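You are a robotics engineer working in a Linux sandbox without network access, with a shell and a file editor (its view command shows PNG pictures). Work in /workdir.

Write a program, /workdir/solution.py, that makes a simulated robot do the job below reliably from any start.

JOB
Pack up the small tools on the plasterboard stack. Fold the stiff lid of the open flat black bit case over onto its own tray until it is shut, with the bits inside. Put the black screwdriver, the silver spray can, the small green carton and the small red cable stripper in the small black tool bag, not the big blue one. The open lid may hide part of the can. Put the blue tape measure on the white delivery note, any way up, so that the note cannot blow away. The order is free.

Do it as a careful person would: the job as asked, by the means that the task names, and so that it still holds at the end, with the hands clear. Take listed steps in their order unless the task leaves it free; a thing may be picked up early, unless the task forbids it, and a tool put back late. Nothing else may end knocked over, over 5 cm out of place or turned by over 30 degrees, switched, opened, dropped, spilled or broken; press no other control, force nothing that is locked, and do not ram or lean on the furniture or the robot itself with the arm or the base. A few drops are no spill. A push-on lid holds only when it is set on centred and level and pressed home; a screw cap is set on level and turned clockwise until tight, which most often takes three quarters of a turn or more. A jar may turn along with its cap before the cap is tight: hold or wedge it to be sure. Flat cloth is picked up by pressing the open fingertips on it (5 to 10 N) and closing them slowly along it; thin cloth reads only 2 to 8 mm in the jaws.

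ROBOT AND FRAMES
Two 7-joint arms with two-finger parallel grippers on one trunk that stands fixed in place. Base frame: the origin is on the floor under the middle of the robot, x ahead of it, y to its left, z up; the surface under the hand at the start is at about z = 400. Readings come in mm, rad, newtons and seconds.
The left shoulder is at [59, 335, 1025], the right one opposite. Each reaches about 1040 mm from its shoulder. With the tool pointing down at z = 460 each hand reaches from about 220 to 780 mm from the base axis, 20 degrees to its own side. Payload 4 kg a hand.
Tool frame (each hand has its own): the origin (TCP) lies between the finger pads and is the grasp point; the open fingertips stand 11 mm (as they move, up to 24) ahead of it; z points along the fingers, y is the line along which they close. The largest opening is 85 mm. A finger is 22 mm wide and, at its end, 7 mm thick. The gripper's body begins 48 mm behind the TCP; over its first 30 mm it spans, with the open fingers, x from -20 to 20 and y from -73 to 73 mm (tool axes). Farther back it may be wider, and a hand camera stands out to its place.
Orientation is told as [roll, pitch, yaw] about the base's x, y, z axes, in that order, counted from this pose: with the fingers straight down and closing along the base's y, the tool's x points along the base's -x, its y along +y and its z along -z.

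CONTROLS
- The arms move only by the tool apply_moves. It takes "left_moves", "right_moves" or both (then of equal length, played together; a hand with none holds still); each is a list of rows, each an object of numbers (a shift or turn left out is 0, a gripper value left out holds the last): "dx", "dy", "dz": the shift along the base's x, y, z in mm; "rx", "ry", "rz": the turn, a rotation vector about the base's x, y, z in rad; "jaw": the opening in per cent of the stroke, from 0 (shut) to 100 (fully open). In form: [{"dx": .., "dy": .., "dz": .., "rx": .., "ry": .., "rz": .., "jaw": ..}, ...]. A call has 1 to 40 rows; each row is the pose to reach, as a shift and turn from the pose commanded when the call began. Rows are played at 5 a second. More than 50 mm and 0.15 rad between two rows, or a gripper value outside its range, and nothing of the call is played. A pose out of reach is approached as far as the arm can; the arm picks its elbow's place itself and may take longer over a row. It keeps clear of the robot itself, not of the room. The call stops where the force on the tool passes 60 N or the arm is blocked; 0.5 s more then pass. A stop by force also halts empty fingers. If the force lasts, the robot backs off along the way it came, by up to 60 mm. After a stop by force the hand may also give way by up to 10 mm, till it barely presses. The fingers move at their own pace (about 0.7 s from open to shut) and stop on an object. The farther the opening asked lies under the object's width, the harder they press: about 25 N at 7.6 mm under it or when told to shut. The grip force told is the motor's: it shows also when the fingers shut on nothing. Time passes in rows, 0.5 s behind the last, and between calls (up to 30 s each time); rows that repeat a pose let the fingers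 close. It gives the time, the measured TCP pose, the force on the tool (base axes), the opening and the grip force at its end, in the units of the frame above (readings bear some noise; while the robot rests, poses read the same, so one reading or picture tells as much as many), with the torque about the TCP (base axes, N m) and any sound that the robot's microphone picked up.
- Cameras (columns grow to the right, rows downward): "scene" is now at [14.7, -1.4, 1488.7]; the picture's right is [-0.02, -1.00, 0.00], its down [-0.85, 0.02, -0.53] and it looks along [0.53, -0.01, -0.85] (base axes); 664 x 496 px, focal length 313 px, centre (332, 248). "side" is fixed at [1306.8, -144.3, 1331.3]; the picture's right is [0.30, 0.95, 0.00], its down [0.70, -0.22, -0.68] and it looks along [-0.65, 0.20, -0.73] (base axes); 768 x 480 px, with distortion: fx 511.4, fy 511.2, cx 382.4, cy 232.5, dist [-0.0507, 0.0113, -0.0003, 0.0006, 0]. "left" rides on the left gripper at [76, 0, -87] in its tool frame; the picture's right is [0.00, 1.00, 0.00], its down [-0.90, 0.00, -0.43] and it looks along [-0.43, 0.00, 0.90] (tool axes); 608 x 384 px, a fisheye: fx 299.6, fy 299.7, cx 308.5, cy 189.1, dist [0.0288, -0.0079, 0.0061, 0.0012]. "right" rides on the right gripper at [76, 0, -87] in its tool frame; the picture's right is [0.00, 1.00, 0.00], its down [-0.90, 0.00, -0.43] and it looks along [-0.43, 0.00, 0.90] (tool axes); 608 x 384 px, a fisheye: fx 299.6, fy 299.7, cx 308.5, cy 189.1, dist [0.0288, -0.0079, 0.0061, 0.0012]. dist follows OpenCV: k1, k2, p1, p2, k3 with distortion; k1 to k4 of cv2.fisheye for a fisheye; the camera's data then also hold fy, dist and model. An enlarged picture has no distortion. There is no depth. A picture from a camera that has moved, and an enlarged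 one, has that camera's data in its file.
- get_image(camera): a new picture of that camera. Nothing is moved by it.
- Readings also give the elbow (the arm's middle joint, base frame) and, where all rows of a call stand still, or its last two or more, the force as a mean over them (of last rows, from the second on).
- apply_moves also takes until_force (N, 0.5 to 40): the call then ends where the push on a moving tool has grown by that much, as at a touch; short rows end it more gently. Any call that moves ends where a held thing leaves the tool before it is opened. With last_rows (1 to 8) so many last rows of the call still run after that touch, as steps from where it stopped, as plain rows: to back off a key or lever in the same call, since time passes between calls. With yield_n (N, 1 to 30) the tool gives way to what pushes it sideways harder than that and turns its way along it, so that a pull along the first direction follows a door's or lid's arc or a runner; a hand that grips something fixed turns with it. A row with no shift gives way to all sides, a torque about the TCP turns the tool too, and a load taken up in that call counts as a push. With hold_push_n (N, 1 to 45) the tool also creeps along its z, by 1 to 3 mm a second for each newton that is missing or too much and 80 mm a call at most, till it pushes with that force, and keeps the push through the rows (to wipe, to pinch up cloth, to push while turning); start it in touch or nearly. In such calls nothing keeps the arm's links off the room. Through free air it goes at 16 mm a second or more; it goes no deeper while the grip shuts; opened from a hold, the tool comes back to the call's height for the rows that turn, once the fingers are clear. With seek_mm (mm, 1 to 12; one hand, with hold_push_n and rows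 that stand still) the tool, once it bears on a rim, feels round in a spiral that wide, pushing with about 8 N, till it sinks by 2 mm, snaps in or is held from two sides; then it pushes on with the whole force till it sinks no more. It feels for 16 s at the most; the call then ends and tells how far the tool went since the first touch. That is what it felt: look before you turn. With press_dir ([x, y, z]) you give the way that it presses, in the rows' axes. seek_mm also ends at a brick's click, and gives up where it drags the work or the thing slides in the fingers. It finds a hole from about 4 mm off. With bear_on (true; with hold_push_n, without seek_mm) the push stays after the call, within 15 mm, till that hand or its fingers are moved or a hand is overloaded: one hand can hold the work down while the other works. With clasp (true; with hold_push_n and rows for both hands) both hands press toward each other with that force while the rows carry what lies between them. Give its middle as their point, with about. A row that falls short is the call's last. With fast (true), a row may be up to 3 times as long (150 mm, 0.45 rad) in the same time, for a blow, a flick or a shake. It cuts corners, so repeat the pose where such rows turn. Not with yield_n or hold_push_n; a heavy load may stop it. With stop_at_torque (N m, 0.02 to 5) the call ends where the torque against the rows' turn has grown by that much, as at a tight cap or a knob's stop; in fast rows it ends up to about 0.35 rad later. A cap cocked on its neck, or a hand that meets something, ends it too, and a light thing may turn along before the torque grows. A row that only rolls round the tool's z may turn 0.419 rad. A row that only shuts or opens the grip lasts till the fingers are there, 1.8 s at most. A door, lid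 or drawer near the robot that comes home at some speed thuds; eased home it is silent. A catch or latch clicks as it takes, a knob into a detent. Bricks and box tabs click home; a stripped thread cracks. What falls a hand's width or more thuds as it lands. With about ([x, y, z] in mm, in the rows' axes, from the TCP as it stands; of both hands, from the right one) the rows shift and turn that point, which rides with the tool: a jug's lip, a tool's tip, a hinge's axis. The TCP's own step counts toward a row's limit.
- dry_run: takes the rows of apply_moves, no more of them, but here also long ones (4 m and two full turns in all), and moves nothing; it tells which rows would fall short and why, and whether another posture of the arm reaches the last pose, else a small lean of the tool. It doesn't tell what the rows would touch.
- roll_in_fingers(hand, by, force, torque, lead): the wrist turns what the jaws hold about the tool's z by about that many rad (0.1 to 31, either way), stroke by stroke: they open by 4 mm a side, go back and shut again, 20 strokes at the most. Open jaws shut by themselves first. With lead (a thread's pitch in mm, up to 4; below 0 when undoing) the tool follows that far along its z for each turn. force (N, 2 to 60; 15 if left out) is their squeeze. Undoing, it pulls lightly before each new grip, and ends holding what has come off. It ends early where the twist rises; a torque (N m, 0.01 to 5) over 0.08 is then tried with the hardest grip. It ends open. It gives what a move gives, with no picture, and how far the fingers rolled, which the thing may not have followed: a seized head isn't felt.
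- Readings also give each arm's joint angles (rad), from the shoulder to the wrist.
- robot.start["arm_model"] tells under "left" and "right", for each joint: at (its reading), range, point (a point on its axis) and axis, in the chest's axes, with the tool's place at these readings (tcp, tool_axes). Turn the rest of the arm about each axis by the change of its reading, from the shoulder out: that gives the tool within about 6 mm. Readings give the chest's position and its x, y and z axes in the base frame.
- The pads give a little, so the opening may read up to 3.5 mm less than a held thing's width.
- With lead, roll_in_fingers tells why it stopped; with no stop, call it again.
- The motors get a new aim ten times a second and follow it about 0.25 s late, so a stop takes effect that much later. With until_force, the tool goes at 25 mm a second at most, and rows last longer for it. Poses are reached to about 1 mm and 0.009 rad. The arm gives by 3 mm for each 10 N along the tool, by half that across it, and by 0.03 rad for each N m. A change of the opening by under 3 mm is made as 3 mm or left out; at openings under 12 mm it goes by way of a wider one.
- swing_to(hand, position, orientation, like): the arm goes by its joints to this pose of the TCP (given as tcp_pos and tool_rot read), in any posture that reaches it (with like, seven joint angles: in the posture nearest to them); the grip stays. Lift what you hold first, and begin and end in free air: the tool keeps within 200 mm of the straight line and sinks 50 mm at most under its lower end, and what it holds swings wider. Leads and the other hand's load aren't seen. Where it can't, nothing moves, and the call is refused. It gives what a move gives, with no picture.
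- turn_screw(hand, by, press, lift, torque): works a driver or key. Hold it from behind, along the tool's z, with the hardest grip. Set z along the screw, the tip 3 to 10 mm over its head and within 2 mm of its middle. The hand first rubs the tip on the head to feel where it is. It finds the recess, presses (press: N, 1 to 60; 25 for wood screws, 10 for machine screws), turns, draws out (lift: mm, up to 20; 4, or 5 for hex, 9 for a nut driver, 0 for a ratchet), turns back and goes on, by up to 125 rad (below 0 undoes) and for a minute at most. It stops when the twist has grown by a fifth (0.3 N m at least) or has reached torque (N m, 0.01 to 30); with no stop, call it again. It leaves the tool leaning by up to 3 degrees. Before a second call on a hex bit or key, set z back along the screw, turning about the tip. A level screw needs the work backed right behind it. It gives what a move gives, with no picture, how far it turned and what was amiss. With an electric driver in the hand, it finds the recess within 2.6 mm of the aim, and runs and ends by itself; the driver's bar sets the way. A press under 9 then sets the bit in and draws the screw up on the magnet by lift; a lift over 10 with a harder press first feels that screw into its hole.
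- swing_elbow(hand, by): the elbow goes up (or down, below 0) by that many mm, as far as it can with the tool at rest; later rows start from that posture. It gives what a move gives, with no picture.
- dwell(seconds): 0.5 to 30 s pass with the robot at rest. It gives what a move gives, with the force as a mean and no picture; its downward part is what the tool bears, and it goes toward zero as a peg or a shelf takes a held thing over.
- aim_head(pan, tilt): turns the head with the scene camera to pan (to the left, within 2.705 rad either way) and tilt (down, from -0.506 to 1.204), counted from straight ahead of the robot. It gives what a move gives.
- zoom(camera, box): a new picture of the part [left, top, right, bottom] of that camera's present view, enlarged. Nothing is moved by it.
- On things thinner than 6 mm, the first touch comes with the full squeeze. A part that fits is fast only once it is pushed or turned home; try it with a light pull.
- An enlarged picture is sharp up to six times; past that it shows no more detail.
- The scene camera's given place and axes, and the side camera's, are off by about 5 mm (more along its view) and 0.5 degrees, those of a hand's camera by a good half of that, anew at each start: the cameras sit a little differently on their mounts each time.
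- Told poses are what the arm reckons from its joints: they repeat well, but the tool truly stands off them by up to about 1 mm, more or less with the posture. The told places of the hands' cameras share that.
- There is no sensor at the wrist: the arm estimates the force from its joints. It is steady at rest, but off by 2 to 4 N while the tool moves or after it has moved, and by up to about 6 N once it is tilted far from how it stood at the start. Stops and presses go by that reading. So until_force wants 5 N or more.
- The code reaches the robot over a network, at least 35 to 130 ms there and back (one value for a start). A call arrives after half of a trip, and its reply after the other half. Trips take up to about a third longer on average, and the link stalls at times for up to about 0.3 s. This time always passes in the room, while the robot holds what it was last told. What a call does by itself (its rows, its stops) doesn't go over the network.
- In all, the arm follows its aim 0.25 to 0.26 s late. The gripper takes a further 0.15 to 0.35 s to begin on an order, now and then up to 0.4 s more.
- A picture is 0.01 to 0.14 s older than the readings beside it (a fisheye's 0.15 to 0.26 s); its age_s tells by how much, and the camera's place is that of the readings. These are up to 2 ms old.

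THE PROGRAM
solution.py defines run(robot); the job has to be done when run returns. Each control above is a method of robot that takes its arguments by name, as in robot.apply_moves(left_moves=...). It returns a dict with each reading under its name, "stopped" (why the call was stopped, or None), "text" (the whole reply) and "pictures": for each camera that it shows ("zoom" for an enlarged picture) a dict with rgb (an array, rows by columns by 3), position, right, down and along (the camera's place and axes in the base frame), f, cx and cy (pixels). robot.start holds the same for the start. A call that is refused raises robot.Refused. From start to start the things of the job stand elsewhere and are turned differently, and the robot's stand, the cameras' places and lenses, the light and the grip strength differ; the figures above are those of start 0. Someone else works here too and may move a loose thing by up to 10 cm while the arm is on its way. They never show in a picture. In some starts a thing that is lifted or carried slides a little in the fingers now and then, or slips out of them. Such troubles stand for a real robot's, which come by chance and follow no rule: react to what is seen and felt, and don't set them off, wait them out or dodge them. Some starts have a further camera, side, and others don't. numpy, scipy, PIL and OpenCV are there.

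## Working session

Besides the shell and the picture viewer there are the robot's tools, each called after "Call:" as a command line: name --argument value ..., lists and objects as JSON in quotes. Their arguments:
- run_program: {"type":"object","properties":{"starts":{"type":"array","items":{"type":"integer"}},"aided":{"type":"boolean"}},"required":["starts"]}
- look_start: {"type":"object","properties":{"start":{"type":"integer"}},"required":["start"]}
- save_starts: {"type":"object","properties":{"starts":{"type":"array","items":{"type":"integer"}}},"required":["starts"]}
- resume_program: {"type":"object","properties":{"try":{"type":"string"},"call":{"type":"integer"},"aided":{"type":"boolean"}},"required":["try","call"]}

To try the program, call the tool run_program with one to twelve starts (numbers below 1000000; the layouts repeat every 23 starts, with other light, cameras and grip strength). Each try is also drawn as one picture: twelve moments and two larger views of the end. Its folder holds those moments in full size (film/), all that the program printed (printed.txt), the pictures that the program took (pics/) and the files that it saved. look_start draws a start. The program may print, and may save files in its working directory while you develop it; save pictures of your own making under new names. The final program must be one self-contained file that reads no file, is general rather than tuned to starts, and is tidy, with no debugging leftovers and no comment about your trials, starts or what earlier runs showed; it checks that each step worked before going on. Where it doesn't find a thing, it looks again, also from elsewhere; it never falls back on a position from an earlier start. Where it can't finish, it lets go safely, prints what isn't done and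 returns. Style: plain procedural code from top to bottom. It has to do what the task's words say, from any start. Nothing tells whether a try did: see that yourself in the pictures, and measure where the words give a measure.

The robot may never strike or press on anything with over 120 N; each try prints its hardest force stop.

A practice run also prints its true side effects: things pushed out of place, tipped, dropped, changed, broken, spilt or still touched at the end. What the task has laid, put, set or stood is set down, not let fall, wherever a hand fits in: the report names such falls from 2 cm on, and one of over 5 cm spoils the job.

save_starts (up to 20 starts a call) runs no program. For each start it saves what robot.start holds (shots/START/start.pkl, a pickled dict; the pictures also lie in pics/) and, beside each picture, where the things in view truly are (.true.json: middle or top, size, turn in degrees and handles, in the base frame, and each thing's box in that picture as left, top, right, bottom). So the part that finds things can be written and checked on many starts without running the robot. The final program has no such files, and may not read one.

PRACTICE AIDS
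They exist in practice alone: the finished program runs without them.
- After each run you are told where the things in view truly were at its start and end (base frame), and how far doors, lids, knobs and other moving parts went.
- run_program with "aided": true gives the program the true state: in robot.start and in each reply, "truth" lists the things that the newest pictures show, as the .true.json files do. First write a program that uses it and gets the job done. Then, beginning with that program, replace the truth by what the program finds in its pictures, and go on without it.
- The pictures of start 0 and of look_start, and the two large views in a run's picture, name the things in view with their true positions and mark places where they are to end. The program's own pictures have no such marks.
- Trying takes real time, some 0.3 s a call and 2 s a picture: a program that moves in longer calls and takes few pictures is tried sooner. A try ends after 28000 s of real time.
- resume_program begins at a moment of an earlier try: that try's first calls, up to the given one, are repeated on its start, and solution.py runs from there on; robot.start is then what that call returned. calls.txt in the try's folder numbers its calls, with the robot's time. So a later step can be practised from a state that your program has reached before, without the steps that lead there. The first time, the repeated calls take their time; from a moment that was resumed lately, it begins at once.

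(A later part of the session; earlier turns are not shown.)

View /workdir/runs/024_start100/film.png

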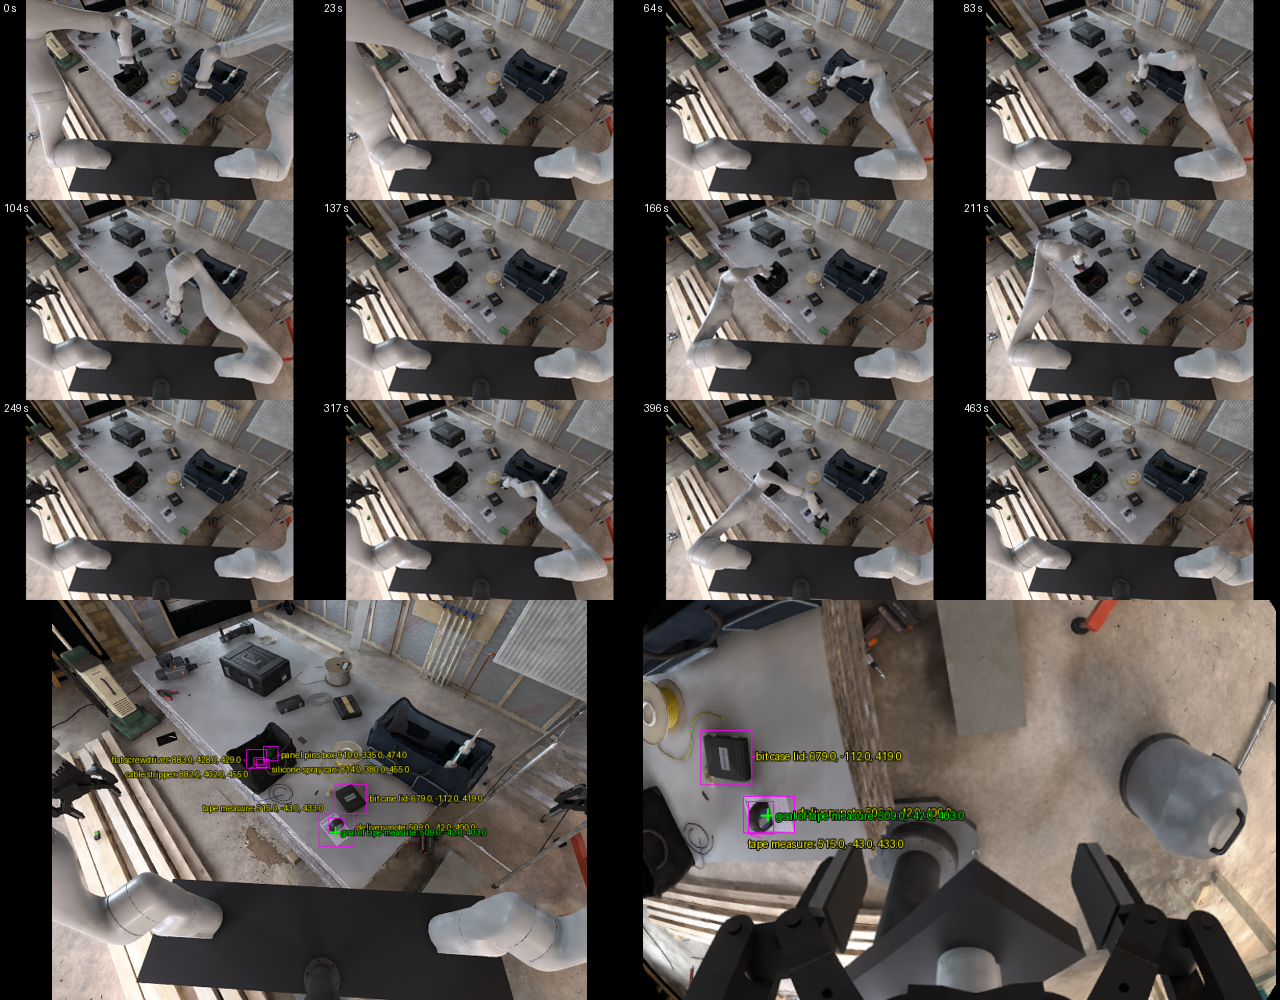

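View /workdir/runs/024_start101/film.png

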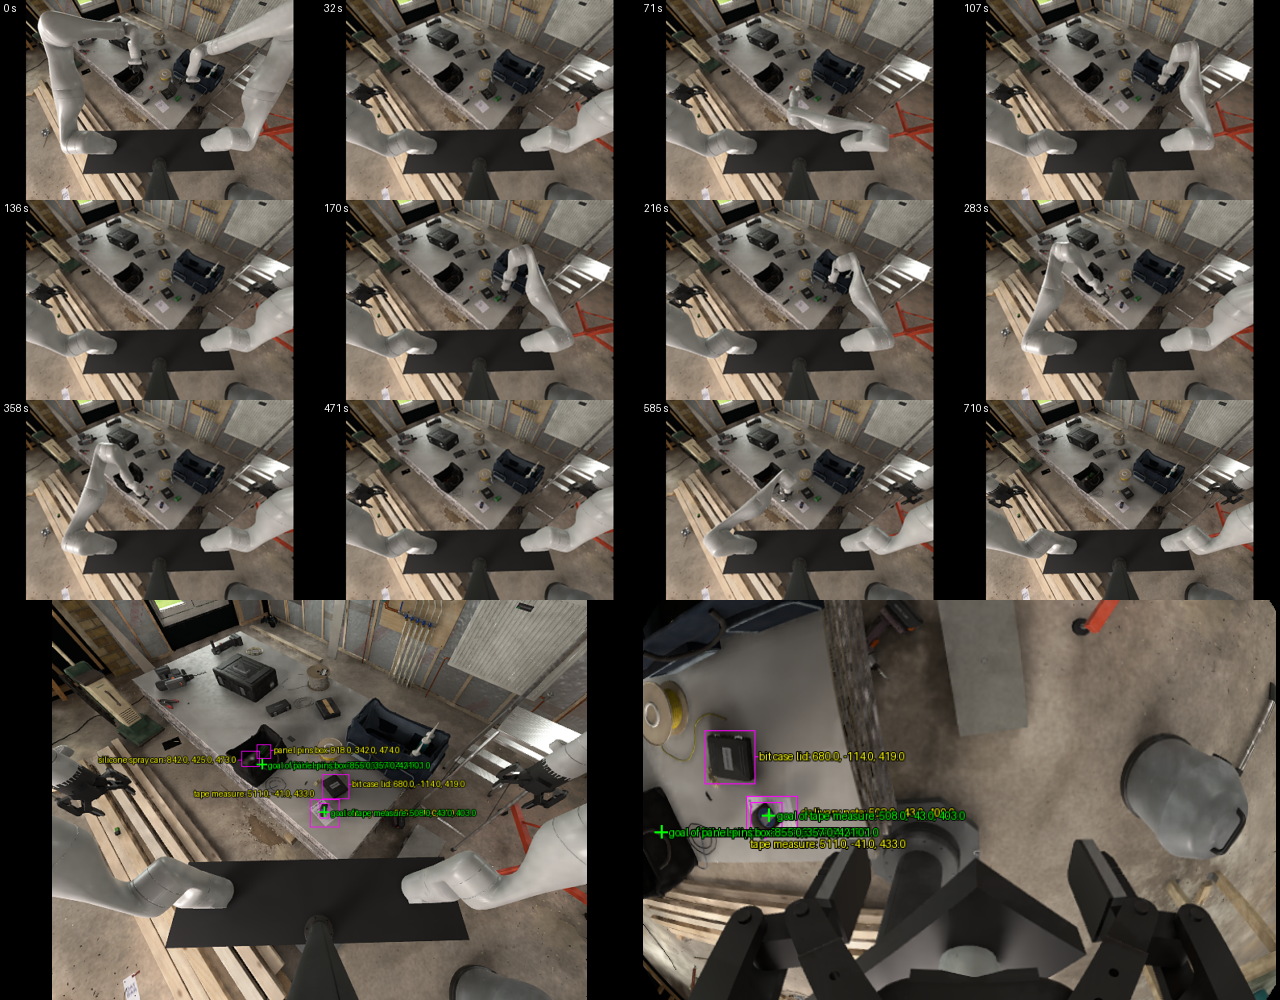

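```bash
cd /workdir; head -12 runs/024_start101/calls.txt | cut -c1-260; echo ...; for r in runs/024_start*; do echo "$(basename $r): left-the $(grep -ci 'left the' $r/calls.txt) thud $(grep -ci 'thud' $r/calls.txt) click $(grep -ci click $r/calls.txt) pics $(ls $r/pics/*.png | wc -l)"; done; ls runs/024_start101/pics | grep png | tr '\n' ' '; cat dev/sheet.py | head -30
```

```text
1 6.4 s apply_moves
2 6.5 s get_image
3 8.7 s apply_moves
4 8.8 s get_image
5 11.2 s apply_moves
6 11.3 s get_image
7 16.0 s apply_moves
8 22.4 s apply_moves
9 22.5 s get_image
10 24.7 s apply_moves
11 24.8 s get_image
12 27.2 s apply_moves
...
024_start100: left-the 0 thud 0 click 0 pics 44
024_start101: left-the 0 thud 0 click 0 pics 73
024_start102: left-the 0 thud 0 click 0 pics 45
024_start103: left-the 0 thud 0 click 0 pics 44
024_start104: left-the 0 thud 0 click 0 pics 45
024_start105: left-the 0 thud 0 click 0 pics 46
024_start106: left-the 0 thud 0 click 0 pics 53
024_start107: left-the 0 thud 0 click 0 pics 41
024_start108: left-the 0 thud 0 click 0 pics 45
024_start97: left-the 0 thud 0 click 0 pics 46
024_start98: left-the 0 thud 0 click 0 pics 41
024_start99: left-the 0 thud 0 click 0 pics 53
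000_left.png 000_right.png 000_scene.png 000_side.png 003_right.png 005_right.png 007_right.png 012_left.png 014_left.png 016_left.png 022_right.png 027_right.png 037_right.png 041_right.png 045_right.png 053_right.png 058_right.png 063_right.png 075_right.png 078_right.png 080_right.png 084_left.png 086_left.png 089_left.png 095_right.png 100_right.png 112_right.png 114_right.png 117_right.png 120_left.png 123_left.png 125_left.png 131_right.png 136_right.png 140_right.png 157_right.png 158_right.png 164_left.png 170_left.png 180_left.png 185_left.png 197_right.png 200_right.png 202_right.png 205_left.png 207_left.png 209_left.png 215_left.png 221_left.png 242_left.png 246_left.png 252_left.png 276_right.png 278_right.png 280_right.png 283_left.png 285_left.png 287_left.png 294_right.png 299_right.png 312_right.png 317_left.png 323_left.png 339_left.png 344_left.png 353_left.png 359_left.png 374_right.png 376_right.png 378_right.png 381_left.png 383_left.png 385_left.png import sys,pickle,numpy as np,cv2
# sheet.py run ids... [-s scale] [-g gamma]
a=sys.argv[1:]; sc=1; g=1; cols=3
while a[0].startswith('-'):
    k,v=a[:2]; a=a[2:]
    if k=='-s': sc=float(v)
    if k=='-g': g=float(v)
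    if k=='-c': cols=int(v)
ims=[]
for x in a:
    if not x.isdigit(): R=pickle.load(open(f'/workdir/runs/{x}/rec.pkl','rb')); nm=x; continue
    im=np.array(R['shots'][int(x)]['picture']['rgb']); im=(255*(im/255.)**g).astype(np.uint8)
    im=cv2.resize(im,(int(608*sc),int(608*sc*im.shape[0]/im.shape[1])),interpolation=cv2.INTER_AREA if sc<1 else cv2.INTER_CUBIC)
    cv2.putText(im,f'{nm} {x}',(4,14),0,.45,(255,255,0),1); ims.append(im)
h=max(i.shape[0] for i in ims); ims=[np.pad(i,((0,h-i.shape[0]),(0,0),(0,0))) for i in ims]
while len(ims)%cols: ims.append(ims[0]*0)
cv2.imwrite('/workdir/view/sheet.png',np.vstack([np.hstack(ims[i:i+cols]) for i in range(0,len(ims),cols)])[...,::-1])
```

```bash
cd /workdir; cat > dev/sheet2.py <<'EOF'
import sys,glob,cv2,numpy as np
out,run,*ids=sys.argv[1:]; ims=[]
for i in ids:
    f=glob.glob(f'/workdir/runs/{run}/pics/{int(i):03d}_*.png')[0]; im=cv2.resize(cv2.imread(f),(426,269),interpolation=cv2.INTER_AREA)
    cv2.putText(im,f.split('/')[-1][:-4],(4,14),0,.5,(0,255,255),1); ims.append(im)
while len(ims)%3: ims.append(ims[0]*0)
cv2.imwrite(out,np.vstack([np.hstack(ims[i:i+3]) for i in range(0,len(ims),3)]))
EOF
python3 dev/sheet2.py view/a.png 024_start101 53 58 63 75 95 100 112 131 136 140 157 158
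sed -n '55,75p;88,108p' runs/024_start101/calls.txt | awk '{printf "%s:%s:%s ", $1,$2,substr($4,1,3)}'; echo; for s in 99 106 97 102 105 108; do echo -n "$s: "; ls runs/024_start$s/pics | grep png | sed 's/_right.png/r/;s/_left.png/l/' | grep -v '^000' | tr '\n' ' '; echo; done
```

```text
55:118.6:app 56:120.0:app 57:121.8:app 58:123.2:app 59:126.0:app 60:126.1:get 61:128.3:app 62:128.4:get 63:130.9:app 64:131.0:get 65:135.7:app 66:139.6:app 67:139.7:get 68:141.8:app 69:141.9:get 70:144.4:app 71:144.6:get 72:149.7:app 73:152.4:dry 74:152.5:dry 75:156.7:app 88:171.5:app 89:173.4:app 90:176.0:app 91:176.1:get 92:178.2:app 93:178.3:get 94:180.7:app 95:180.8:get 96:185.7:app 97:189.6:app 98:189.7:get 99:191.9:app 100:192.0:get 101:194.4:app 102:194.6:get 103:199.7:app 104:204.9:dry 105:205.0:dry 106:209.4:app 107:209.5:get 108:210.1:dry 
99: 003r 005r 007r 012l 014l 016l 022r 027r 037r 041r 045r 053r 058r 063r 078r 079r 085l 091l 122l 126l 132l 162r 164r 166r 170l 172l 174l 180r 184r 190r 203r 209l 214l 230l 236l 248r 250r 252r 255l 257l 259l 265l 270l 290r 292r 294r 297l 299l 301l 
106: 003r 005r 007r 012l 014l 016l 022r 027r 037r 040r 045r 053r 058r 063r 078r 079r 085l 091l 101l 107l 137l 143l 159r 162r 164r 167l 170l 172l 178r 183r 194r 197r 199r 202l 204l 206l 212l 218l 236r 241r 254r 259l 265l 284r 287r 289r 292l 294l 296l 
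97: 003r 005r 007r 012l 014l 016l 022r 027r 037r 041r 045r 053r 058r 063r 078r 079r 088l 094l 126l 131l 171r 173r 175r 178l 181l 183l 189r 194r 208r 214l 219l 245r 250r 263r 269l 274l 293r 295r 298r 301l 303l 305l 
102: 003r 005r 007r 012l 014l 016l 022r 027r 037r 040r 045r 054r 058r 064r 079r 080r 086l 092l 095l 128l 145l 150l 189r 191r 194r 197l 199l 201l 208r 213r 226r 232l 237l 255l 260l 276r 278r 280r 283l 285l 287l 
105: 003r 005r 007r 012l 014l 016l 022r 027r 037r 040r 045r 053r 058r 063r 078r 079r 085l 091l 123l 129l 155r 157r 159r 163l 165l 167l 173r 178r 192r 198l 203l 221r 232r 245r 251l 256l 275r 277r 280r 283l 285l 287l 
108: 003r 005r 007r 012l 014l 016l 022r 027r 037r 040r 045r 053r 058r 063r 078r 079r 085l 091l 122l 126l 132l 162r 164r 166r 169l 172l 174l 180r 185r 199r 204l 210l 212l 233l 238l 260r 262r 265r 268l 270l 272l 
```

View /workdir/view/a.png

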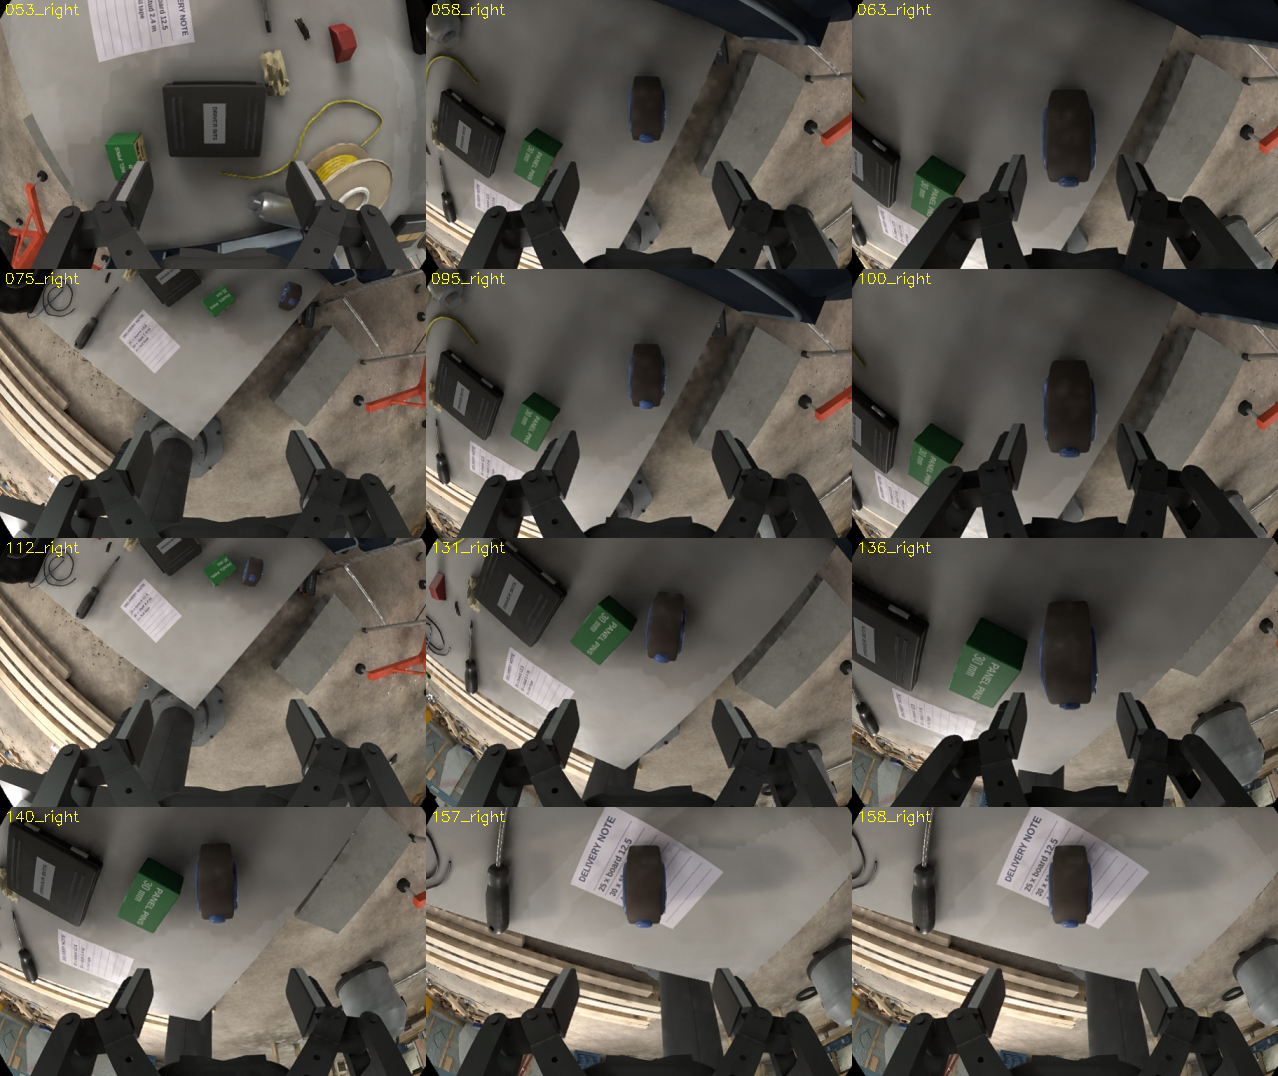

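```bash
cd /workdir; python3 dev/sheet2.py view/a.png 024_start101 215 221 242 246 252 287 317 353 359; python3 dev/sheet2.py view/b.png 024_start99 230 236 255 265 270 297;  python3 dev/sheet2.py view/c.png 024_start106 91 101 107 178 183 199 236 241 254
python3 - <<'EOF'
import cv2,numpy as np
cv2.imwrite('/workdir/view/b.png',np.vstack([cv2.imread('/workdir/view/b.png'),cv2.imread('/workdir/view/c.png')]))
EOF
show(){ echo "== $1"; awk -v a=$2 -v b=$3 '$2>=a && $2<=b {printf "%s:%s ", $2,substr($4,1,3)}' runs/024_start$1/calls.txt; echo; }
for s in 101 99 106; do echo "== $s"; awk '{t=$2; c=substr($4,1,1); printf "%s", (c=="g"? "["t"]" : c)}' runs/024_start$s/calls.txt; echo; done
```

```text
== 101
a[6.5]a[8.8]a[11.3]aa[22.5]a[24.8]a[27.3]ada[56.9]daa[60.2]aaaaaa[77.9]da[83.0]daa[87.2]aaaaa[100.8]dda[107.5]ddaa[111.0]aaadaaaaa[126.1]a[128.4]a[131.0]aa[139.7]a[141.9]a[144.6]adda[156.9]ddaa[160.4]aaadaaaaa[176.1]a[178.3]a[180.8]aa[189.7]a[192.0]a[194.6]adda[209.5]ddaa[213.5]aa[216.6]ddaaaaadaaaaaaa[239.7][240.1]adda[257.8]ddaa[266.4]aaaaaadd[283.5]ddaa[293.6]aaadaaaaaa[313.7]a[316.1]a[318.7]aa[327.5]a[329.8]a[332.2]adda[353.0]ddaa[361.5]aaadadaaadaaaaadda[405.5]dda[413.7]ddaa[424.7]aaadadaaadaaadaaaaaaa[474.4]a[476.7]a[479.1]aa[487.9]a[490.2]a[492.8]adda[526.6]ddaa[535.9]aaadaaaaaaa[557.8]adda[576.2]ddaa[585.4]aaadadaaaaadda[622.3]ddaa[629.4]aaaaaadd[644.2]ddaa[651.6]aaadadaaaaaaa[686.5]a[688.8]a[691.4]aa[700.2]a[702.5]a[704.9]a
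== 99
a[6.5]a[8.7]a[11.1]aa[22.0]a[24.4]a[26.9]ada[56.1]daa[59.8]aaaaaa[77.1]da[82.2]daa[86.3]aaaaa[99.5]dda[104.2]ddaa[107.5]aaadaaaaaaa[126.4][126.8]adda[138.2]ddaa[142.2]aaadadaaadaaadaaaaaaaadda[200.3]dda[203.4]ddaa[207.9]aaadadaaadaaadaaadaaaaaaa[267.6]a[269.9]a[272.3]aa[281.0]a[283.1]a[286.3]adda[320.0]dda[327.5]ddaa[336.0]aaadaaaaaaa[357.7]adda[376.7]ddaa[385.6]aaadadaaaaadda[422.2]ddaa[430.0]aaadaaaaaa[451.5]a[453.6]a[456.0]aa[464.7]a[467.0]a[469.4]adda[490.6]ddaa[498.2]aaadadaaadaaaaaaa[545.7]a[547.9]a[550.2]aa[558.9]a[561.2]a[563.6]a
== 106
a[6.5]a[8.8]a[11.3]aa[22.6]a[24.8]a[27.2]ada[55.8]daa[59.2]aaaaaa[75.3]da[80.1]daa[84.4]aaaaa[98.0]dda[104.4]ddaa[107.7]aaadaaaaaaa[127.2][127.7]adda[139.2]ddaa[143.0]aaaaaadd[154.2]ddaa[158.2]aaadadaaadaaadaaaaaaaadda[217.3]ddaa[222.5]aaadadaaaaaaa[257.4]a[259.7]a[262.3]aa[271.8]a[274.1]a[277.4]adda[310.2]ddaa[320.0]aaadaaaaa[339.3]a[341.5]a[343.9]aa[353.5]a[355.8]a[359.0]adda[381.6]ddaa[391.4]aaadadaaaaaadda[432.2]ddaa[440.2]aaadaaaaaaa[460.9]adda[477.1]ddaa[484.8]aaadadaaadaaaaaaa[532.9]a[535.1]a[537.5]aa[547.3]a[549.5]a[552.7]a
```

View /workdir/view/a.png

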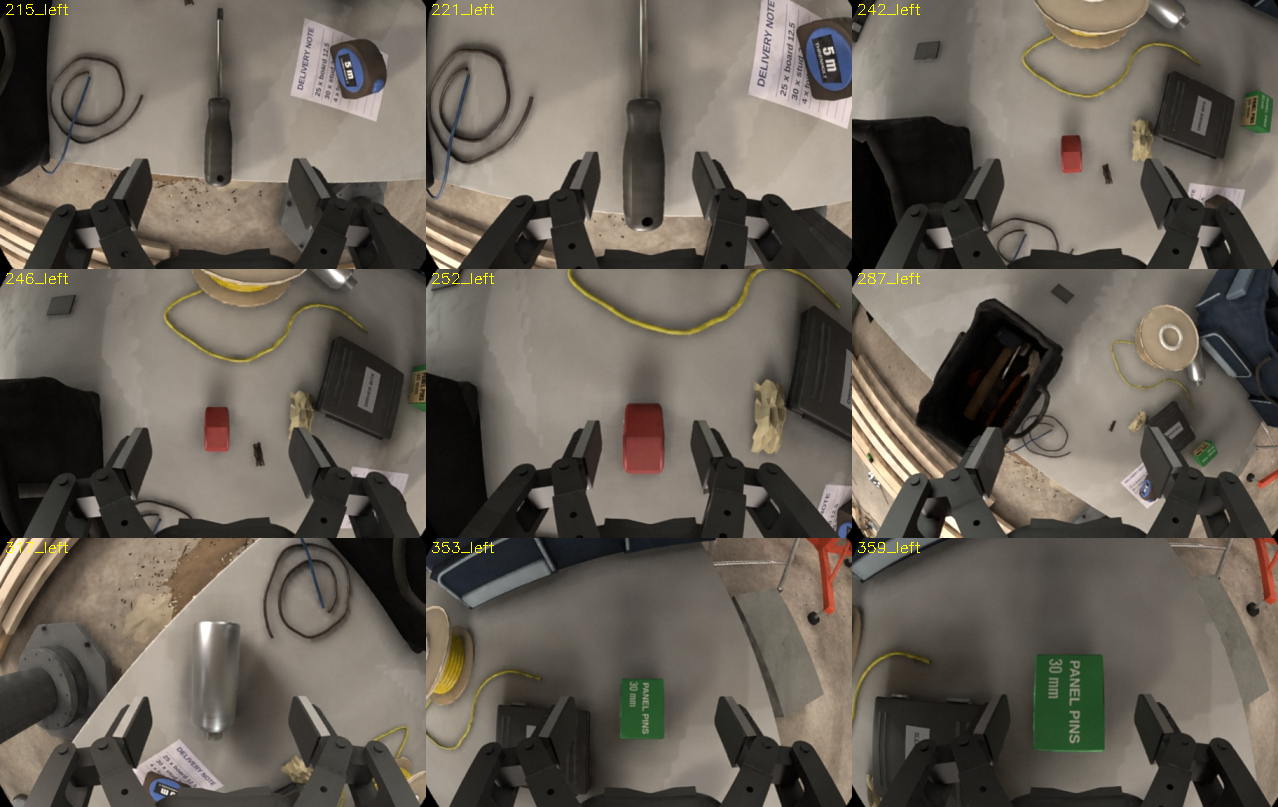

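View /workdir/view/b.png

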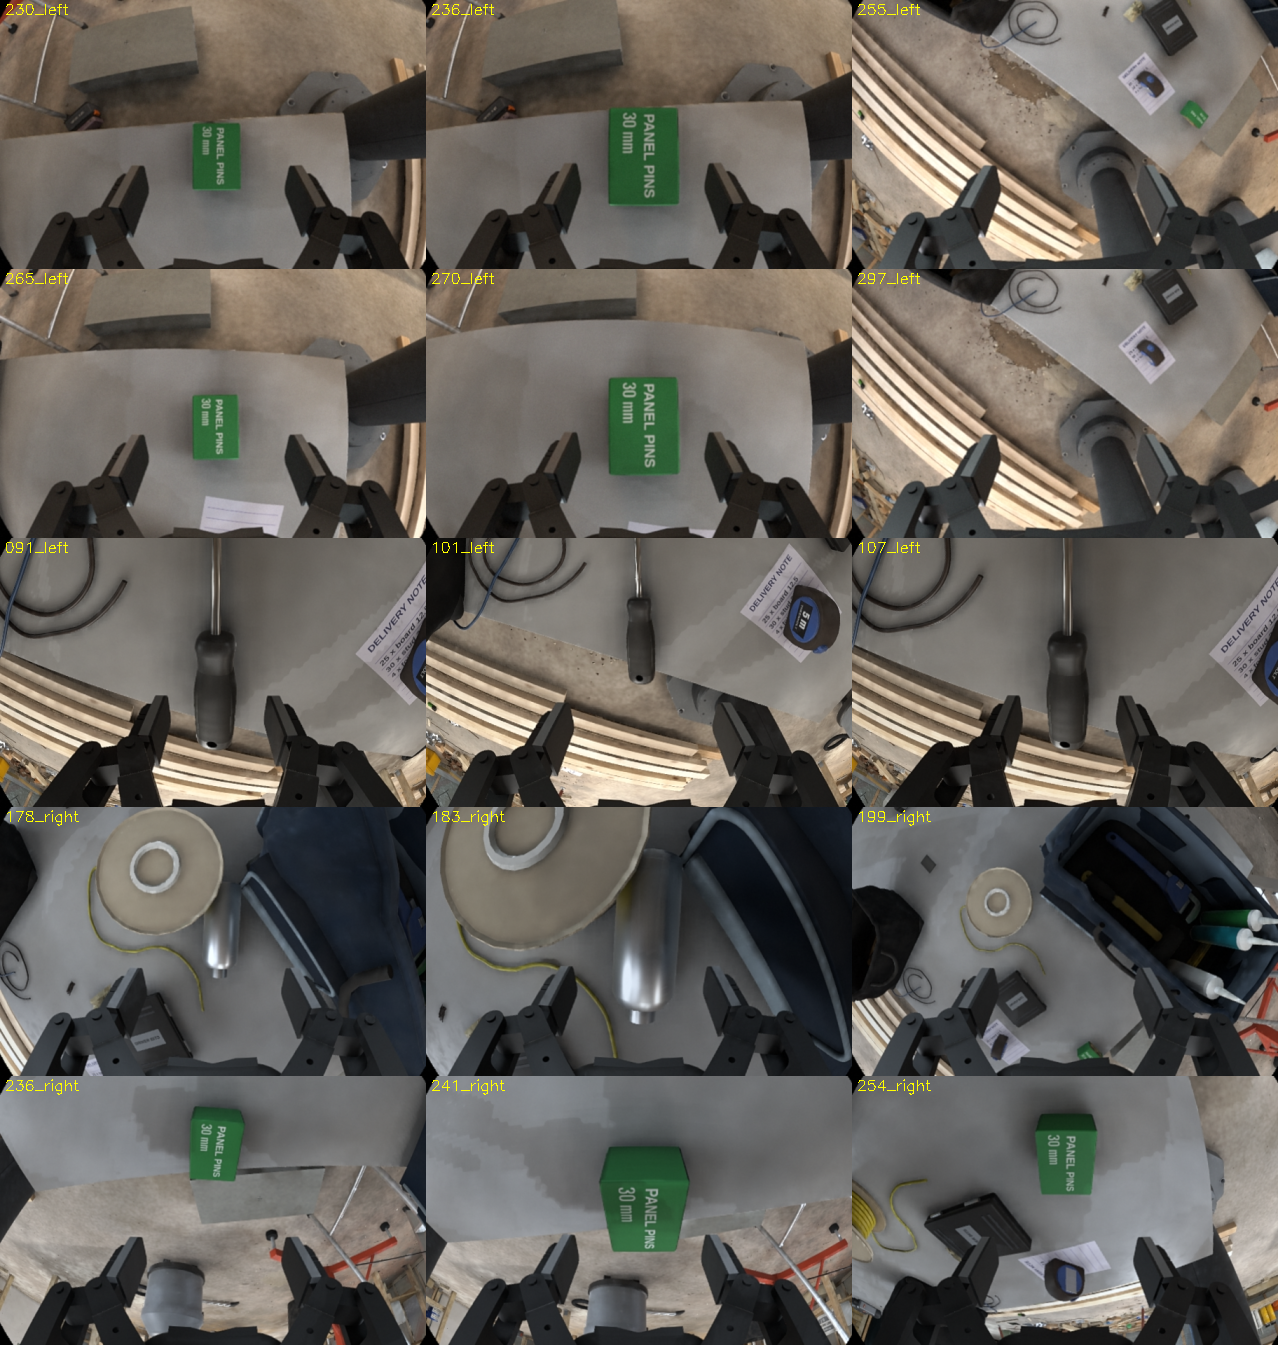

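Call:
run_program --starts '[109,110,111,112,113,114,115,116,117,118,119]'

```text
start 109: the program ran to its end; ended at 472 s after 216 calls; force stops 0; side effects: none; picture: runs/025_start109/film.png
truly, at the start (base frame, mm): bit case lid middle [714.0, -178.0, 468.0], turned to 100.0 degrees (shut 0.0, open 110.0); flat screwdriver middle [601.0, 106.0, 415.0], turned -45.0 degrees; silicone spray can middle [879.0, -194.0, 426.0], turned -81.0 degrees; cable stripper middle [827.0, 87.0, 413.0], turned -24.0 degrees; panel pins box middle [406.0, -113.0, 420.0], turned -8.0 degrees; tape measure middle [528.0, -308.0, 433.0], turned 13.0 degrees; delivery note middle [509.0, -42.0, 400.0], its own corners [[419.0, -49.0, 400.0], [485.0, -130.0, 400.0], [600.0, -36.0, 400.0], [533.0, 45.0, 400.0]], 100% lying open; frame sealant cartridge middle [752.0, -557.0, 570.0], turned -5.0 degrees
truly, at the end (base frame, mm): bit case lid middle [674.0, -111.0, 419.0], turned to -0.0 degrees (shut 0.0, open 110.0); flat screwdriver middle [865.0, 349.0, 453.0], turned -35.0 degrees; small tool bag top [854.0, 357.0, 421.0], turned -39.0 degrees; silicone spray can middle [823.0, 408.0, 474.0], turned -109.0 degrees; cable stripper middle [884.0, 316.0, 436.0], turned -36.0 degrees; panel pins box middle [928.0, 370.0, 458.0], turned -39.0 degrees; tape measure middle [506.0, -40.0, 434.0], turned 9.0 degrees; delivery note middle [509.0, -42.0, 400.0], its own corners [[419.0, -49.0, 400.0], [485.0, -130.0, 400.0], [600.0, -36.0, 400.0], [533.0, 45.0, 400.0]], 100% lying open
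truly, parts that move: bit case lid turns from 0 (shut) to 110 (open) degrees: 100 at the start, -0 to 101.4 on the way, -0 at the end

start 110: the program ran to its end; ended at 435 s after 218 calls; force stops 0; side effects: none; picture: runs/025_start110/film.png
truly, at the start (base frame, mm): bit case lid middle [631.0, 279.0, 468.0], turned to 100.0 degrees (shut 0.0, open 110.0); flat screwdriver middle [306.0, 436.0, 415.0], turned -165.0 degrees; small tool bag top [352.0, 757.0, 421.0], turned 6.0 degrees; silicone spray can middle [759.0, 384.0, 426.0], turned -36.0 degrees; cable stripper middle [602.0, 649.0, 413.0], turned 103.0 degrees; panel pins box middle [444.0, 30.0, 420.0], turned -10.0 degrees; tape measure middle [546.0, 78.0, 433.0], turned -164.0 degrees; delivery note middle [390.0, 230.0, 400.0], its own corners [[331.0, 161.0, 400.0], [435.0, 151.0, 400.0], [449.0, 299.0, 400.0], [345.0, 309.0, 400.0]], 100% lying open; small tool bag middle [352.0, 757.0, 497.0], turned 6.0 degrees
truly, at the end (base frame, mm): bit case lid middle [552.0, 297.0, 419.0], turned to -0.0 degrees (shut 0.0, open 110.0); flat screwdriver middle [365.0, 751.0, 434.0], turned 3.0 degrees; small tool bag top [352.0, 757.0, 421.0], turned 6.0 degrees; silicone spray can middle [301.0, 814.0, 463.0], turned 96.0 degrees; cable stripper middle [395.0, 731.0, 451.0], turned -171.0 degrees; panel pins box middle [457.0, 718.0, 453.0], turned -175.0 degrees; tape measure middle [389.0, 232.0, 434.0], turned 175.0 degrees; delivery note middle [390.0, 230.0, 400.0], its own corners [[331.0, 161.0, 400.0], [435.0, 151.0, 400.0], [450.0, 298.0, 400.0], [345.0, 308.0, 400.0]], 100% lying open
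truly, parts that move: bit case lid turns from 0 (shut) to 110 (open) degrees: 100 at the start, -0 to 101.6 on the way, -0 at the end; socket set box left catch turns from 0 (shut) to 70 (open) degrees: 0 at the start, 0 to 0 on the way, 0 at the end

start 111: the program ran to its end; ended at 502 s after 234 calls; force stops 0; side effects: none; picture: runs/025_start111/film.png
truly, at the start (base frame, mm): bit case lid middle [679.0, -143.0, 468.0], turned to 100.0 degrees (shut 0.0, open 110.0); flat screwdriver middle [566.0, 142.0, 415.0], turned -45.0 degrees; silicone spray can middle [843.0, -159.0, 426.0], turned -81.0 degrees; cable stripper middle [781.0, 122.0, 413.0], turned -25.0 degrees; panel pins box middle [426.0, -138.0, 420.0], turned 42.0 degrees; tape measure middle [677.0, -255.0, 433.0], turned 0.0 degrees; delivery note middle [474.0, -7.0, 400.0], its own corners [[383.0, -13.0, 400.0], [450.0, -94.0, 400.0], [564.0, 0.0, 400.0], [498.0, 81.0, 400.0]], 100% lying open; frame sealant cartridge middle [717.0, -521.0, 570.0], turned -5.0 degrees; coiled wire offcut middle [660.0, 294.0, 402.0]; sheath scrap middle [677.0, 101.0, 403.0], turned -25.0 degrees
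truly, at the end (base frame, mm): bit case lid middle [642.0, -78.0, 419.0], turned to -0.0 degrees (shut 0.0, open 110.0); flat screwdriver middle [797.0, 384.0, 446.0], turned 161.0 degrees; small tool bag top [819.0, 392.0, 421.0], turned -39.0 degrees; silicone spray can middle [784.0, 421.0, 465.0], turned -106.0 degrees; cable stripper middle [837.0, 465.0, 436.0], turned -30.0 degrees; panel pins box middle [857.0, 294.0, 460.0], turned 140.0 degrees; tape measure middle [476.0, -9.0, 434.0], turned 10.0 degrees; delivery note middle [473.0, -7.0, 400.0], its own corners [[382.0, -13.0, 400.0], [449.0, -95.0, 400.0], [564.0, -2.0, 400.0], [498.0, 80.0, 400.0]], 100% lying open
truly, parts that move: bit case lid turns from 0 (shut) to 110 (open) degrees: 100 at the start, -0 to 101.8 on the way, -0 at the end

start 112: the program ran to its end; ended at 542 s after 265 calls; force stops 0; side effects: none; picture: runs/025_start112/film.png
truly, at the start (base frame, mm): bit case lid middle [679.0, -143.0, 468.0], turned to 100.0 degrees (shut 0.0, open 110.0); flat screwdriver middle [564.0, 169.0, 415.0], turned -55.0 degrees; silicone spray can middle [843.0, -159.0, 426.0], turned -81.0 degrees; cable stripper middle [696.0, 180.0, 413.0], turned -91.0 degrees; panel pins box middle [483.0, -344.0, 420.0], turned 65.0 degrees; tape measure middle [576.0, -368.0, 433.0], turned -142.0 degrees; delivery note middle [474.0, -7.0, 400.0], its own corners [[383.0, -13.0, 400.0], [450.0, -94.0, 400.0], [564.0, 0.0, 400.0], [498.0, 81.0, 400.0]], 100% lying open; frame sealant cartridge middle [717.0, -521.0, 570.0], turned -5.0 degrees; decorators caulk cartridge middle [813.0, -605.0, 570.0], turned 35.0 degrees; rubber mallet middle [871.0, -393.0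, 449.0], turned -131.0 degrees; large tool bag middle [890.0, -462.0, 527.0], turned -131.0 degrees
truly, at the end (base frame, mm): bit case lid middle [640.0, -75.0, 419.0], turned to -0.0 degrees (shut 0.0, open 110.0); flat screwdriver middle [794.0, 386.0, 446.0], turned 160.0 degrees; small tool bag top [819.0, 393.0, 421.0], turned -39.0 degrees; silicone spray can middle [816.0, 475.0, 464.0], turned -117.0 degrees; cable stripper middle [777.0, 423.0, 441.0], turned -40.0 degrees; panel pins box middle [857.0, 293.0, 460.0], turned 136.0 degrees; tape measure middle [474.0, -4.0, 434.0], turned -141.0 degrees; delivery note middle [474.0, -7.0, 400.0], its own corners [[383.0, -13.0, 400.0], [450.0, -94.0, 400.0], [564.0, 0.0, 400.0], [498.0, 81.0, 400.0]], 100% lying open
truly, parts that move: bit case lid turns from 0 (shut) to 110 (open) degrees: 100 at the start, -0 to 101.3 on the way, -0 at the end

start 113: the program ran to its end; ended at 509 s after 239 calls; force stops 0; side effects: none; picture: runs/025_start113/film.png
truly, at the start (base frame, mm): bit case lid middle [679.0, -72.0, 468.0], turned to 100.0 degrees (shut 0.0, open 110.0); flat screwdriver middle [542.0, 213.0, 415.0], turned 142.0 degrees; small tool bag top [819.0, 463.0, 421.0], turned -39.0 degrees; silicone spray can middle [843.0, -88.0, 426.0], turned -81.0 degrees; cable stripper middle [772.0, 203.0, 413.0], turned -56.0 degrees; panel pins box middle [556.0, -133.0, 420.0], turned 101.0 degrees; tape measure middle [394.0, -115.0, 433.0], turned 102.0 degrees; delivery note middle [474.0, 64.0, 400.0], its own corners [[383.0, 57.0, 400.0], [450.0, -24.0, 400.0], [564.0, 70.0, 400.0], [498.0, 151.0, 400.0]], 100% lying open
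truly, at the end (base frame, mm): bit case lid middle [644.0, -3.0, 419.0], turned to -0.0 degrees (shut 0.0, open 110.0); flat screwdriver middle [796.0, 467.0, 441.0], turned 150.0 degrees; small tool bag top [819.0, 463.0, 421.0], turned -39.0 degrees; silicone spray can middle [780.0, 488.0, 470.0], turned -105.0 degrees; cable stripper middle [898.0, 481.0, 436.0], turned -39.0 degrees; panel pins box middle [885.0, 436.0, 475.0], turned 148.0 degrees; tape measure middle [476.0, 63.0, 433.0], turned 99.0 degrees; delivery note middle [474.0, 64.0, 400.0], its own corners [[383.0, 57.0, 400.0], [450.0, -24.0, 400.0], [564.0, 70.0, 400.0], [498.0, 151.0, 400.0]], 100% lying open
truly, parts that move: bit case lid turns from 0 (shut) to 110 (open) degrees: 100 at the start, -0 to 101 on the way, -0 at the end

start 114: the program ran to its end; ended at 467 s after 220 calls; force stops 0; side effects: none; picture: runs/025_start114/film.png
truly, at the start (base frame, mm): bit case lid middle [644.0, -178.0, 468.0], turned to 100.0 degrees (shut 0.0, open 110.0); flat screwdriver middle [486.0, 101.0, 415.0], turned 120.0 degrees; small tool bag top [784.0, 357.0, 421.0], turned -39.0 degrees; silicone spray can middle [808.0, -195.0, 426.0], turned -81.0 degrees; cable stripper middle [725.0, 79.0, 413.0], turned 23.0 degrees; panel pins box middle [295.0, -248.0, 420.0], turned 122.0 degrees; tape measure middle [541.0, -361.0, 433.0], turned 146.0 degrees; delivery note middle [438.0, -42.0, 400.0], its own corners [[348.0, -49.0, 400.0], [415.0, -130.0, 400.0], [529.0, -36.0, 400.0], [462.0, 45.0, 400.0]], 100% lying open; driver bit middle [564.0, -136.0, 407.0], turned -57.0 degrees; driver bit middle [577.0, -120.0, 407.0], turned -62.0 degrees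; driver bit middle [605.0, -116.0, 407.0], turned -52.0 degrees
truly, at the end (base frame, mm): bit case lid middle [606.0, -112.0, 419.0], turned to -0.0 degrees (shut 0.0, open 110.0); flat screwdriver middle [796.0, 428.0, 443.0], turned 148.0 degrees; small tool bag top [784.0, 357.0, 421.0], turned -39.0 degrees; silicone spray can middle [745.0, 340.0, 461.0], turned -106.0 degrees; cable stripper middle [824.0, 307.0, 443.0], turned -23.0 degrees; panel pins box middle [854.0, 295.0, 480.0], turned 139.0 degrees; tape measure middle [440.0, -42.0, 434.0], turned 159.0 degrees; delivery note middle [438.0, -42.0, 400.0], its own corners [[348.0, -49.0, 400.0], [414.0, -130.0, 400.0], [529.0, -36.0, 400.0], [462.0, 45.0, 400.0]], 100% lying open
truly, parts that move: bit case lid turns from 0 (shut) to 110 (open) degrees: 100 at the start, -0 to 101.6 on the way, -0 at the end

start 115: the program ran to its end; ended at 492 s after 230 calls; force stops 0; side effects: none; picture: runs/025_start115/film.png
truly, at the start (base frame, mm): bit case lid middle [644.0, -178.0, 468.0], turned to 100.0 degrees (shut 0.0, open 110.0); flat screwdriver middle [530.0, 106.0, 415.0], turned -45.0 degrees; small tool bag top [784.0, 357.0, 421.0], turned -39.0 degrees; silicone spray can middle [808.0, -195.0, 426.0], turned -81.0 degrees; cable stripper middle [682.0, 41.0, 413.0], turned 45.0 degrees; panel pins box middle [319.0, -131.0, 420.0], turned -98.0 degrees; tape measure middle [558.0, -310.0, 433.0], turned 58.0 degrees; delivery note middle [438.0, -42.0, 400.0], its own corners [[348.0, -49.0, 400.0], [415.0, -130.0, 400.0], [529.0, -36.0, 400.0], [462.0, 45.0, 400.0]], 100% lying open; driver bit middle [564.0, -136.0, 407.0], turned -57.0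 degrees; driver bit middle [577.0, -120.0, 407.0], turned -62.0 degrees
truly, at the end (base frame, mm): bit case lid middle [603.0, -114.0, 419.0], turned to -0.0 degrees (shut 0.0, open 110.0); flat screwdriver middle [805.0, 355.0, 454.0], turned 102.0 degrees; silicone spray can middle [738.0, 383.0, 455.0], turned -129.0 degrees; cable stripper middle [764.0, 309.0, 444.0], turned -35.0 degrees; panel pins box middle [847.0, 367.0, 470.0], turned -16.0 degrees; tape measure middle [442.0, -40.0, 433.0], turned 99.0 degrees; delivery note middle [438.0, -42.0, 400.0], its own corners [[348.0, -49.0, 400.0], [415.0, -130.0, 400.0], [529.0, -36.0, 400.0], [462.0, 45.0, 400.0]], 100% lying open
truly, parts that move: bit case lid turns from 0 (shut) to 110 (open) degrees: 100 at the start, -0 to 101.6 on the way, -0 at the end

start 116: the program ran to its end; ended at 529 s after 254 calls; force stops 0; side effects: none; picture: runs/025_start116/film.png
truly, at the start (base frame, mm): bit case lid middle [679.0, -143.0, 468.0], turned to 100.0 degrees (shut 0.0, open 110.0); flat screwdriver middle [508.0, 130.0, 415.0], turned 142.0 degrees; small tool bag top [819.0, 392.0, 421.0], turned -39.0 degrees; silicone spray can middle [843.0, -159.0, 426.0], turned -81.0 degrees; cable stripper middle [716.0, 204.0, 413.0], turned -25.0 degrees; panel pins box middle [311.0, -45.0, 420.0], turned -78.0 degrees; tape measure middle [700.0, -214.0, 433.0], turned -35.0 degrees; delivery note middle [474.0, -7.0, 400.0], its own corners [[383.0, -13.0, 400.0], [450.0, -95.0, 400.0], [564.0, -1.0, 400.0], [498.0, 80.0, 400.0]], 100% lying open
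truly, at the end (base frame, mm): bit case lid middle [645.0, -77.0, 419.0], turned to -0.0 degrees (shut 0.0, open 110.0); flat screwdriver middle [797.0, 380.0, 448.0], turned 165.0 degrees; small tool bag top [819.0, 392.0, 421.0], turned -39.0 degrees; silicone spray can middle [856.0, 443.0, 461.0], turned -129.0 degrees; cable stripper middle [801.0, 405.0, 450.0], turned 14.0 degrees; panel pins box middle [884.0, 337.0, 488.0], turned -14.0 degrees; tape measure middle [477.0, -9.0, 434.0], turned -20.0 degrees; delivery note middle [474.0, -7.0, 400.0], its own corners [[383.0, -13.0, 400.0], [450.0, -94.0, 400.0], [564.0, -1.0, 400.0], [498.0, 81.0, 400.0]], 100% lying open
truly, parts that move: bit case lid turns from 0 (shut) to 110 (open) degrees: 100 at the start, -0 to 102 on the way, -0 at the end

start 117: the program ran to its end; ended at 489 s after 234 calls; force stops 0; side effects: none; picture: runs/025_start117/film.png
truly, at the start (base frame, mm): bit case lid middle [581.0, 229.0, 468.0], turned to 100.0 degrees (shut 0.0, open 110.0); flat screwdriver middle [300.0, 350.0, 415.0], turned 0.0 degrees; small tool bag top [302.0, 707.0, 421.0], turned 6.0 degrees; silicone spray can middle [709.0, 334.0, 426.0], turned -36.0 degrees; cable stripper middle [504.0, 537.0, 413.0], turned -100.0 degrees; panel pins box middle [352.0, -57.0, 420.0], turned -163.0 degrees; tape measure middle [536.0, 68.0, 433.0], turned -78.0 degrees; delivery note middle [340.0, 180.0, 400.0], its own corners [[281.0, 111.0, 400.0], [385.0, 101.0, 400.0], [399.0, 249.0, 400.0], [295.0, 259.0, 400.0]], 100% lying open; small tool bag middle [302.0, 707.0, 497.0], turned 6.0 degrees; water pump pliers middle [308.0, 657.0, 429.0], turned 6.0 degrees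; sheath scrap middle [408.0, 400.0, 403.0], turned 20.0 degrees; club hammer middle [299.0, 736.0, 441.0], turned 6.0 degrees
truly, at the end (base frame, mm): bit case lid middle [505.0, 244.0, 419.0], turned to -0.0 degrees (shut 0.0, open 110.0); flat screwdriver middle [309.0, 702.0, 435.0], turned 2.0 degrees; small tool bag top [302.0, 707.0, 421.0], turned 6.0 degrees; silicone spray can middle [253.0, 724.0, 475.0], turned 90.0 degrees; cable stripper middle [342.0, 662.0, 446.0], turned -173.0 degrees; panel pins box middle [408.0, 677.0, 466.0], turned 12.0 degrees; tape measure middle [340.0, 186.0, 434.0], turned -65.0 degrees; delivery note middle [340.0, 180.0, 400.0], its own corners [[281.0, 111.0, 400.0], [385.0, 101.0, 400.0], [399.0, 249.0, 400.0], [295.0, 259.0, 400.0]], 100% lying open
truly, parts that move: bit case lid turns from 0 (shut) to 110 (open) degrees: 100 at the start, -0 to 101.6 on the way, -0 at the end

start 118: the program ran to its end; ended at 504 s after 245 calls; force stops 0; side effects: none; picture: runs/025_start118/film.png
truly, at the start (base frame, mm): bit case lid middle [714.0, -178.0, 468.0], turned to 100.0 degrees (shut 0.0, open 110.0); flat screwdriver middle [601.0, 106.0, 415.0], turned -45.0 degrees; small tool bag top [854.0, 357.0, 421.0], turned -39.0 degrees; silicone spray can middle [879.0, -194.0, 426.0], turned -81.0 degrees; cable stripper middle [768.0, 139.0, 413.0], turned 13.0 degrees; panel pins box middle [349.0, -208.0, 420.0], turned 166.0 degrees; tape measure middle [651.0, -337.0, 433.0], turned -82.0 degrees; delivery note middle [509.0, -42.0, 400.0], its own corners [[419.0, -49.0, 400.0], [485.0, -130.0, 400.0], [600.0, -36.0, 400.0], [533.0, 45.0, 400.0]], 100% lying open
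truly, at the end (base frame, mm): bit case lid middle [677.0, -113.0, 419.0], turned to -0.0 degrees (shut 0.0, open 110.0); flat screwdriver middle [859.0, 330.0, 438.0], turned -50.0 degrees; small tool bag top [854.0, 357.0, 421.0], turned -39.0 degrees; silicone spray can middle [849.0, 421.0, 473.0], turned -127.0 degrees; cable stripper middle [882.0, 431.0, 436.0], turned -37.0 degrees; panel pins box middle [925.0, 339.0, 474.0], turned 149.0 degrees; tape measure middle [510.0, -40.0, 434.0], turned -84.0 degrees; delivery note middle [509.0, -42.0, 400.0], its own corners [[419.0, -48.0, 400.0], [485.0, -129.0, 400.0], [600.0, -37.0, 400.0], [534.0, 45.0, 400.0]], 100% lying open
truly, parts that move: bit case lid turns from 0 (shut) to 110 (open) degrees: 100 at the start, -0 to 101.2 on the way, -0 at the end

start 119: the program ran to its end; ended at 569 s after 284 calls; force stops 0; side effects: none; picture: runs/025_start119/film.png
truly, at the start (base frame, mm): bit case lid middle [644.0, -178.0, 468.0], turned to 100.0 degrees (shut 0.0, open 110.0); flat screwdriver middle [530.0, 106.0, 415.0], turned -45.0 degrees; small tool bag top [784.0, 357.0, 421.0], turned -39.0 degrees; silicone spray can middle [808.0, -195.0, 426.0], turned -81.0 degrees; cable stripper middle [724.0, 64.0, 413.0], turned -73.0 degrees; panel pins box middle [373.0, -206.0, 420.0], turned 120.0 degrees; tape measure middle [493.0, -256.0, 433.0], turned -127.0 degrees; delivery note middle [438.0, -42.0, 400.0], its own corners [[348.0, -49.0, 400.0], [415.0, -130.0, 400.0], [529.0, -36.0, 400.0], [462.0, 45.0, 400.0]], 100% lying open
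truly, at the end (base frame, mm): bit case lid middle [602.0, -111.0, 419.0], turned to -0.0 degrees (shut 0.0, open 110.0); flat screwdriver middle [768.0, 371.0, 446.0], turned 134.0 degrees; small tool bag top [784.0, 357.0, 421.0], turned -39.0 degrees; silicone spray can middle [766.0, 395.0, 476.0], turned -120.0 degrees; cable stripper middle [814.0, 424.0, 436.0], turned -36.0 degrees; panel pins box middle [820.0, 284.0, 467.0], turned 158.0 degrees; tape measure middle [440.0, -41.0, 434.0], turned -111.0 degrees; delivery note middle [438.0, -42.0, 400.0], its own corners [[348.0, -49.0, 400.0], [414.0, -130.0, 400.0], [529.0, -36.0, 400.0], [462.0, 45.0, 400.0]], 100% lying open
truly, parts that move: bit case lid turns from 0 (shut) to 110 (open) degrees: 100 at the start, -0 to 101.2 on the way, -0 at the end
```

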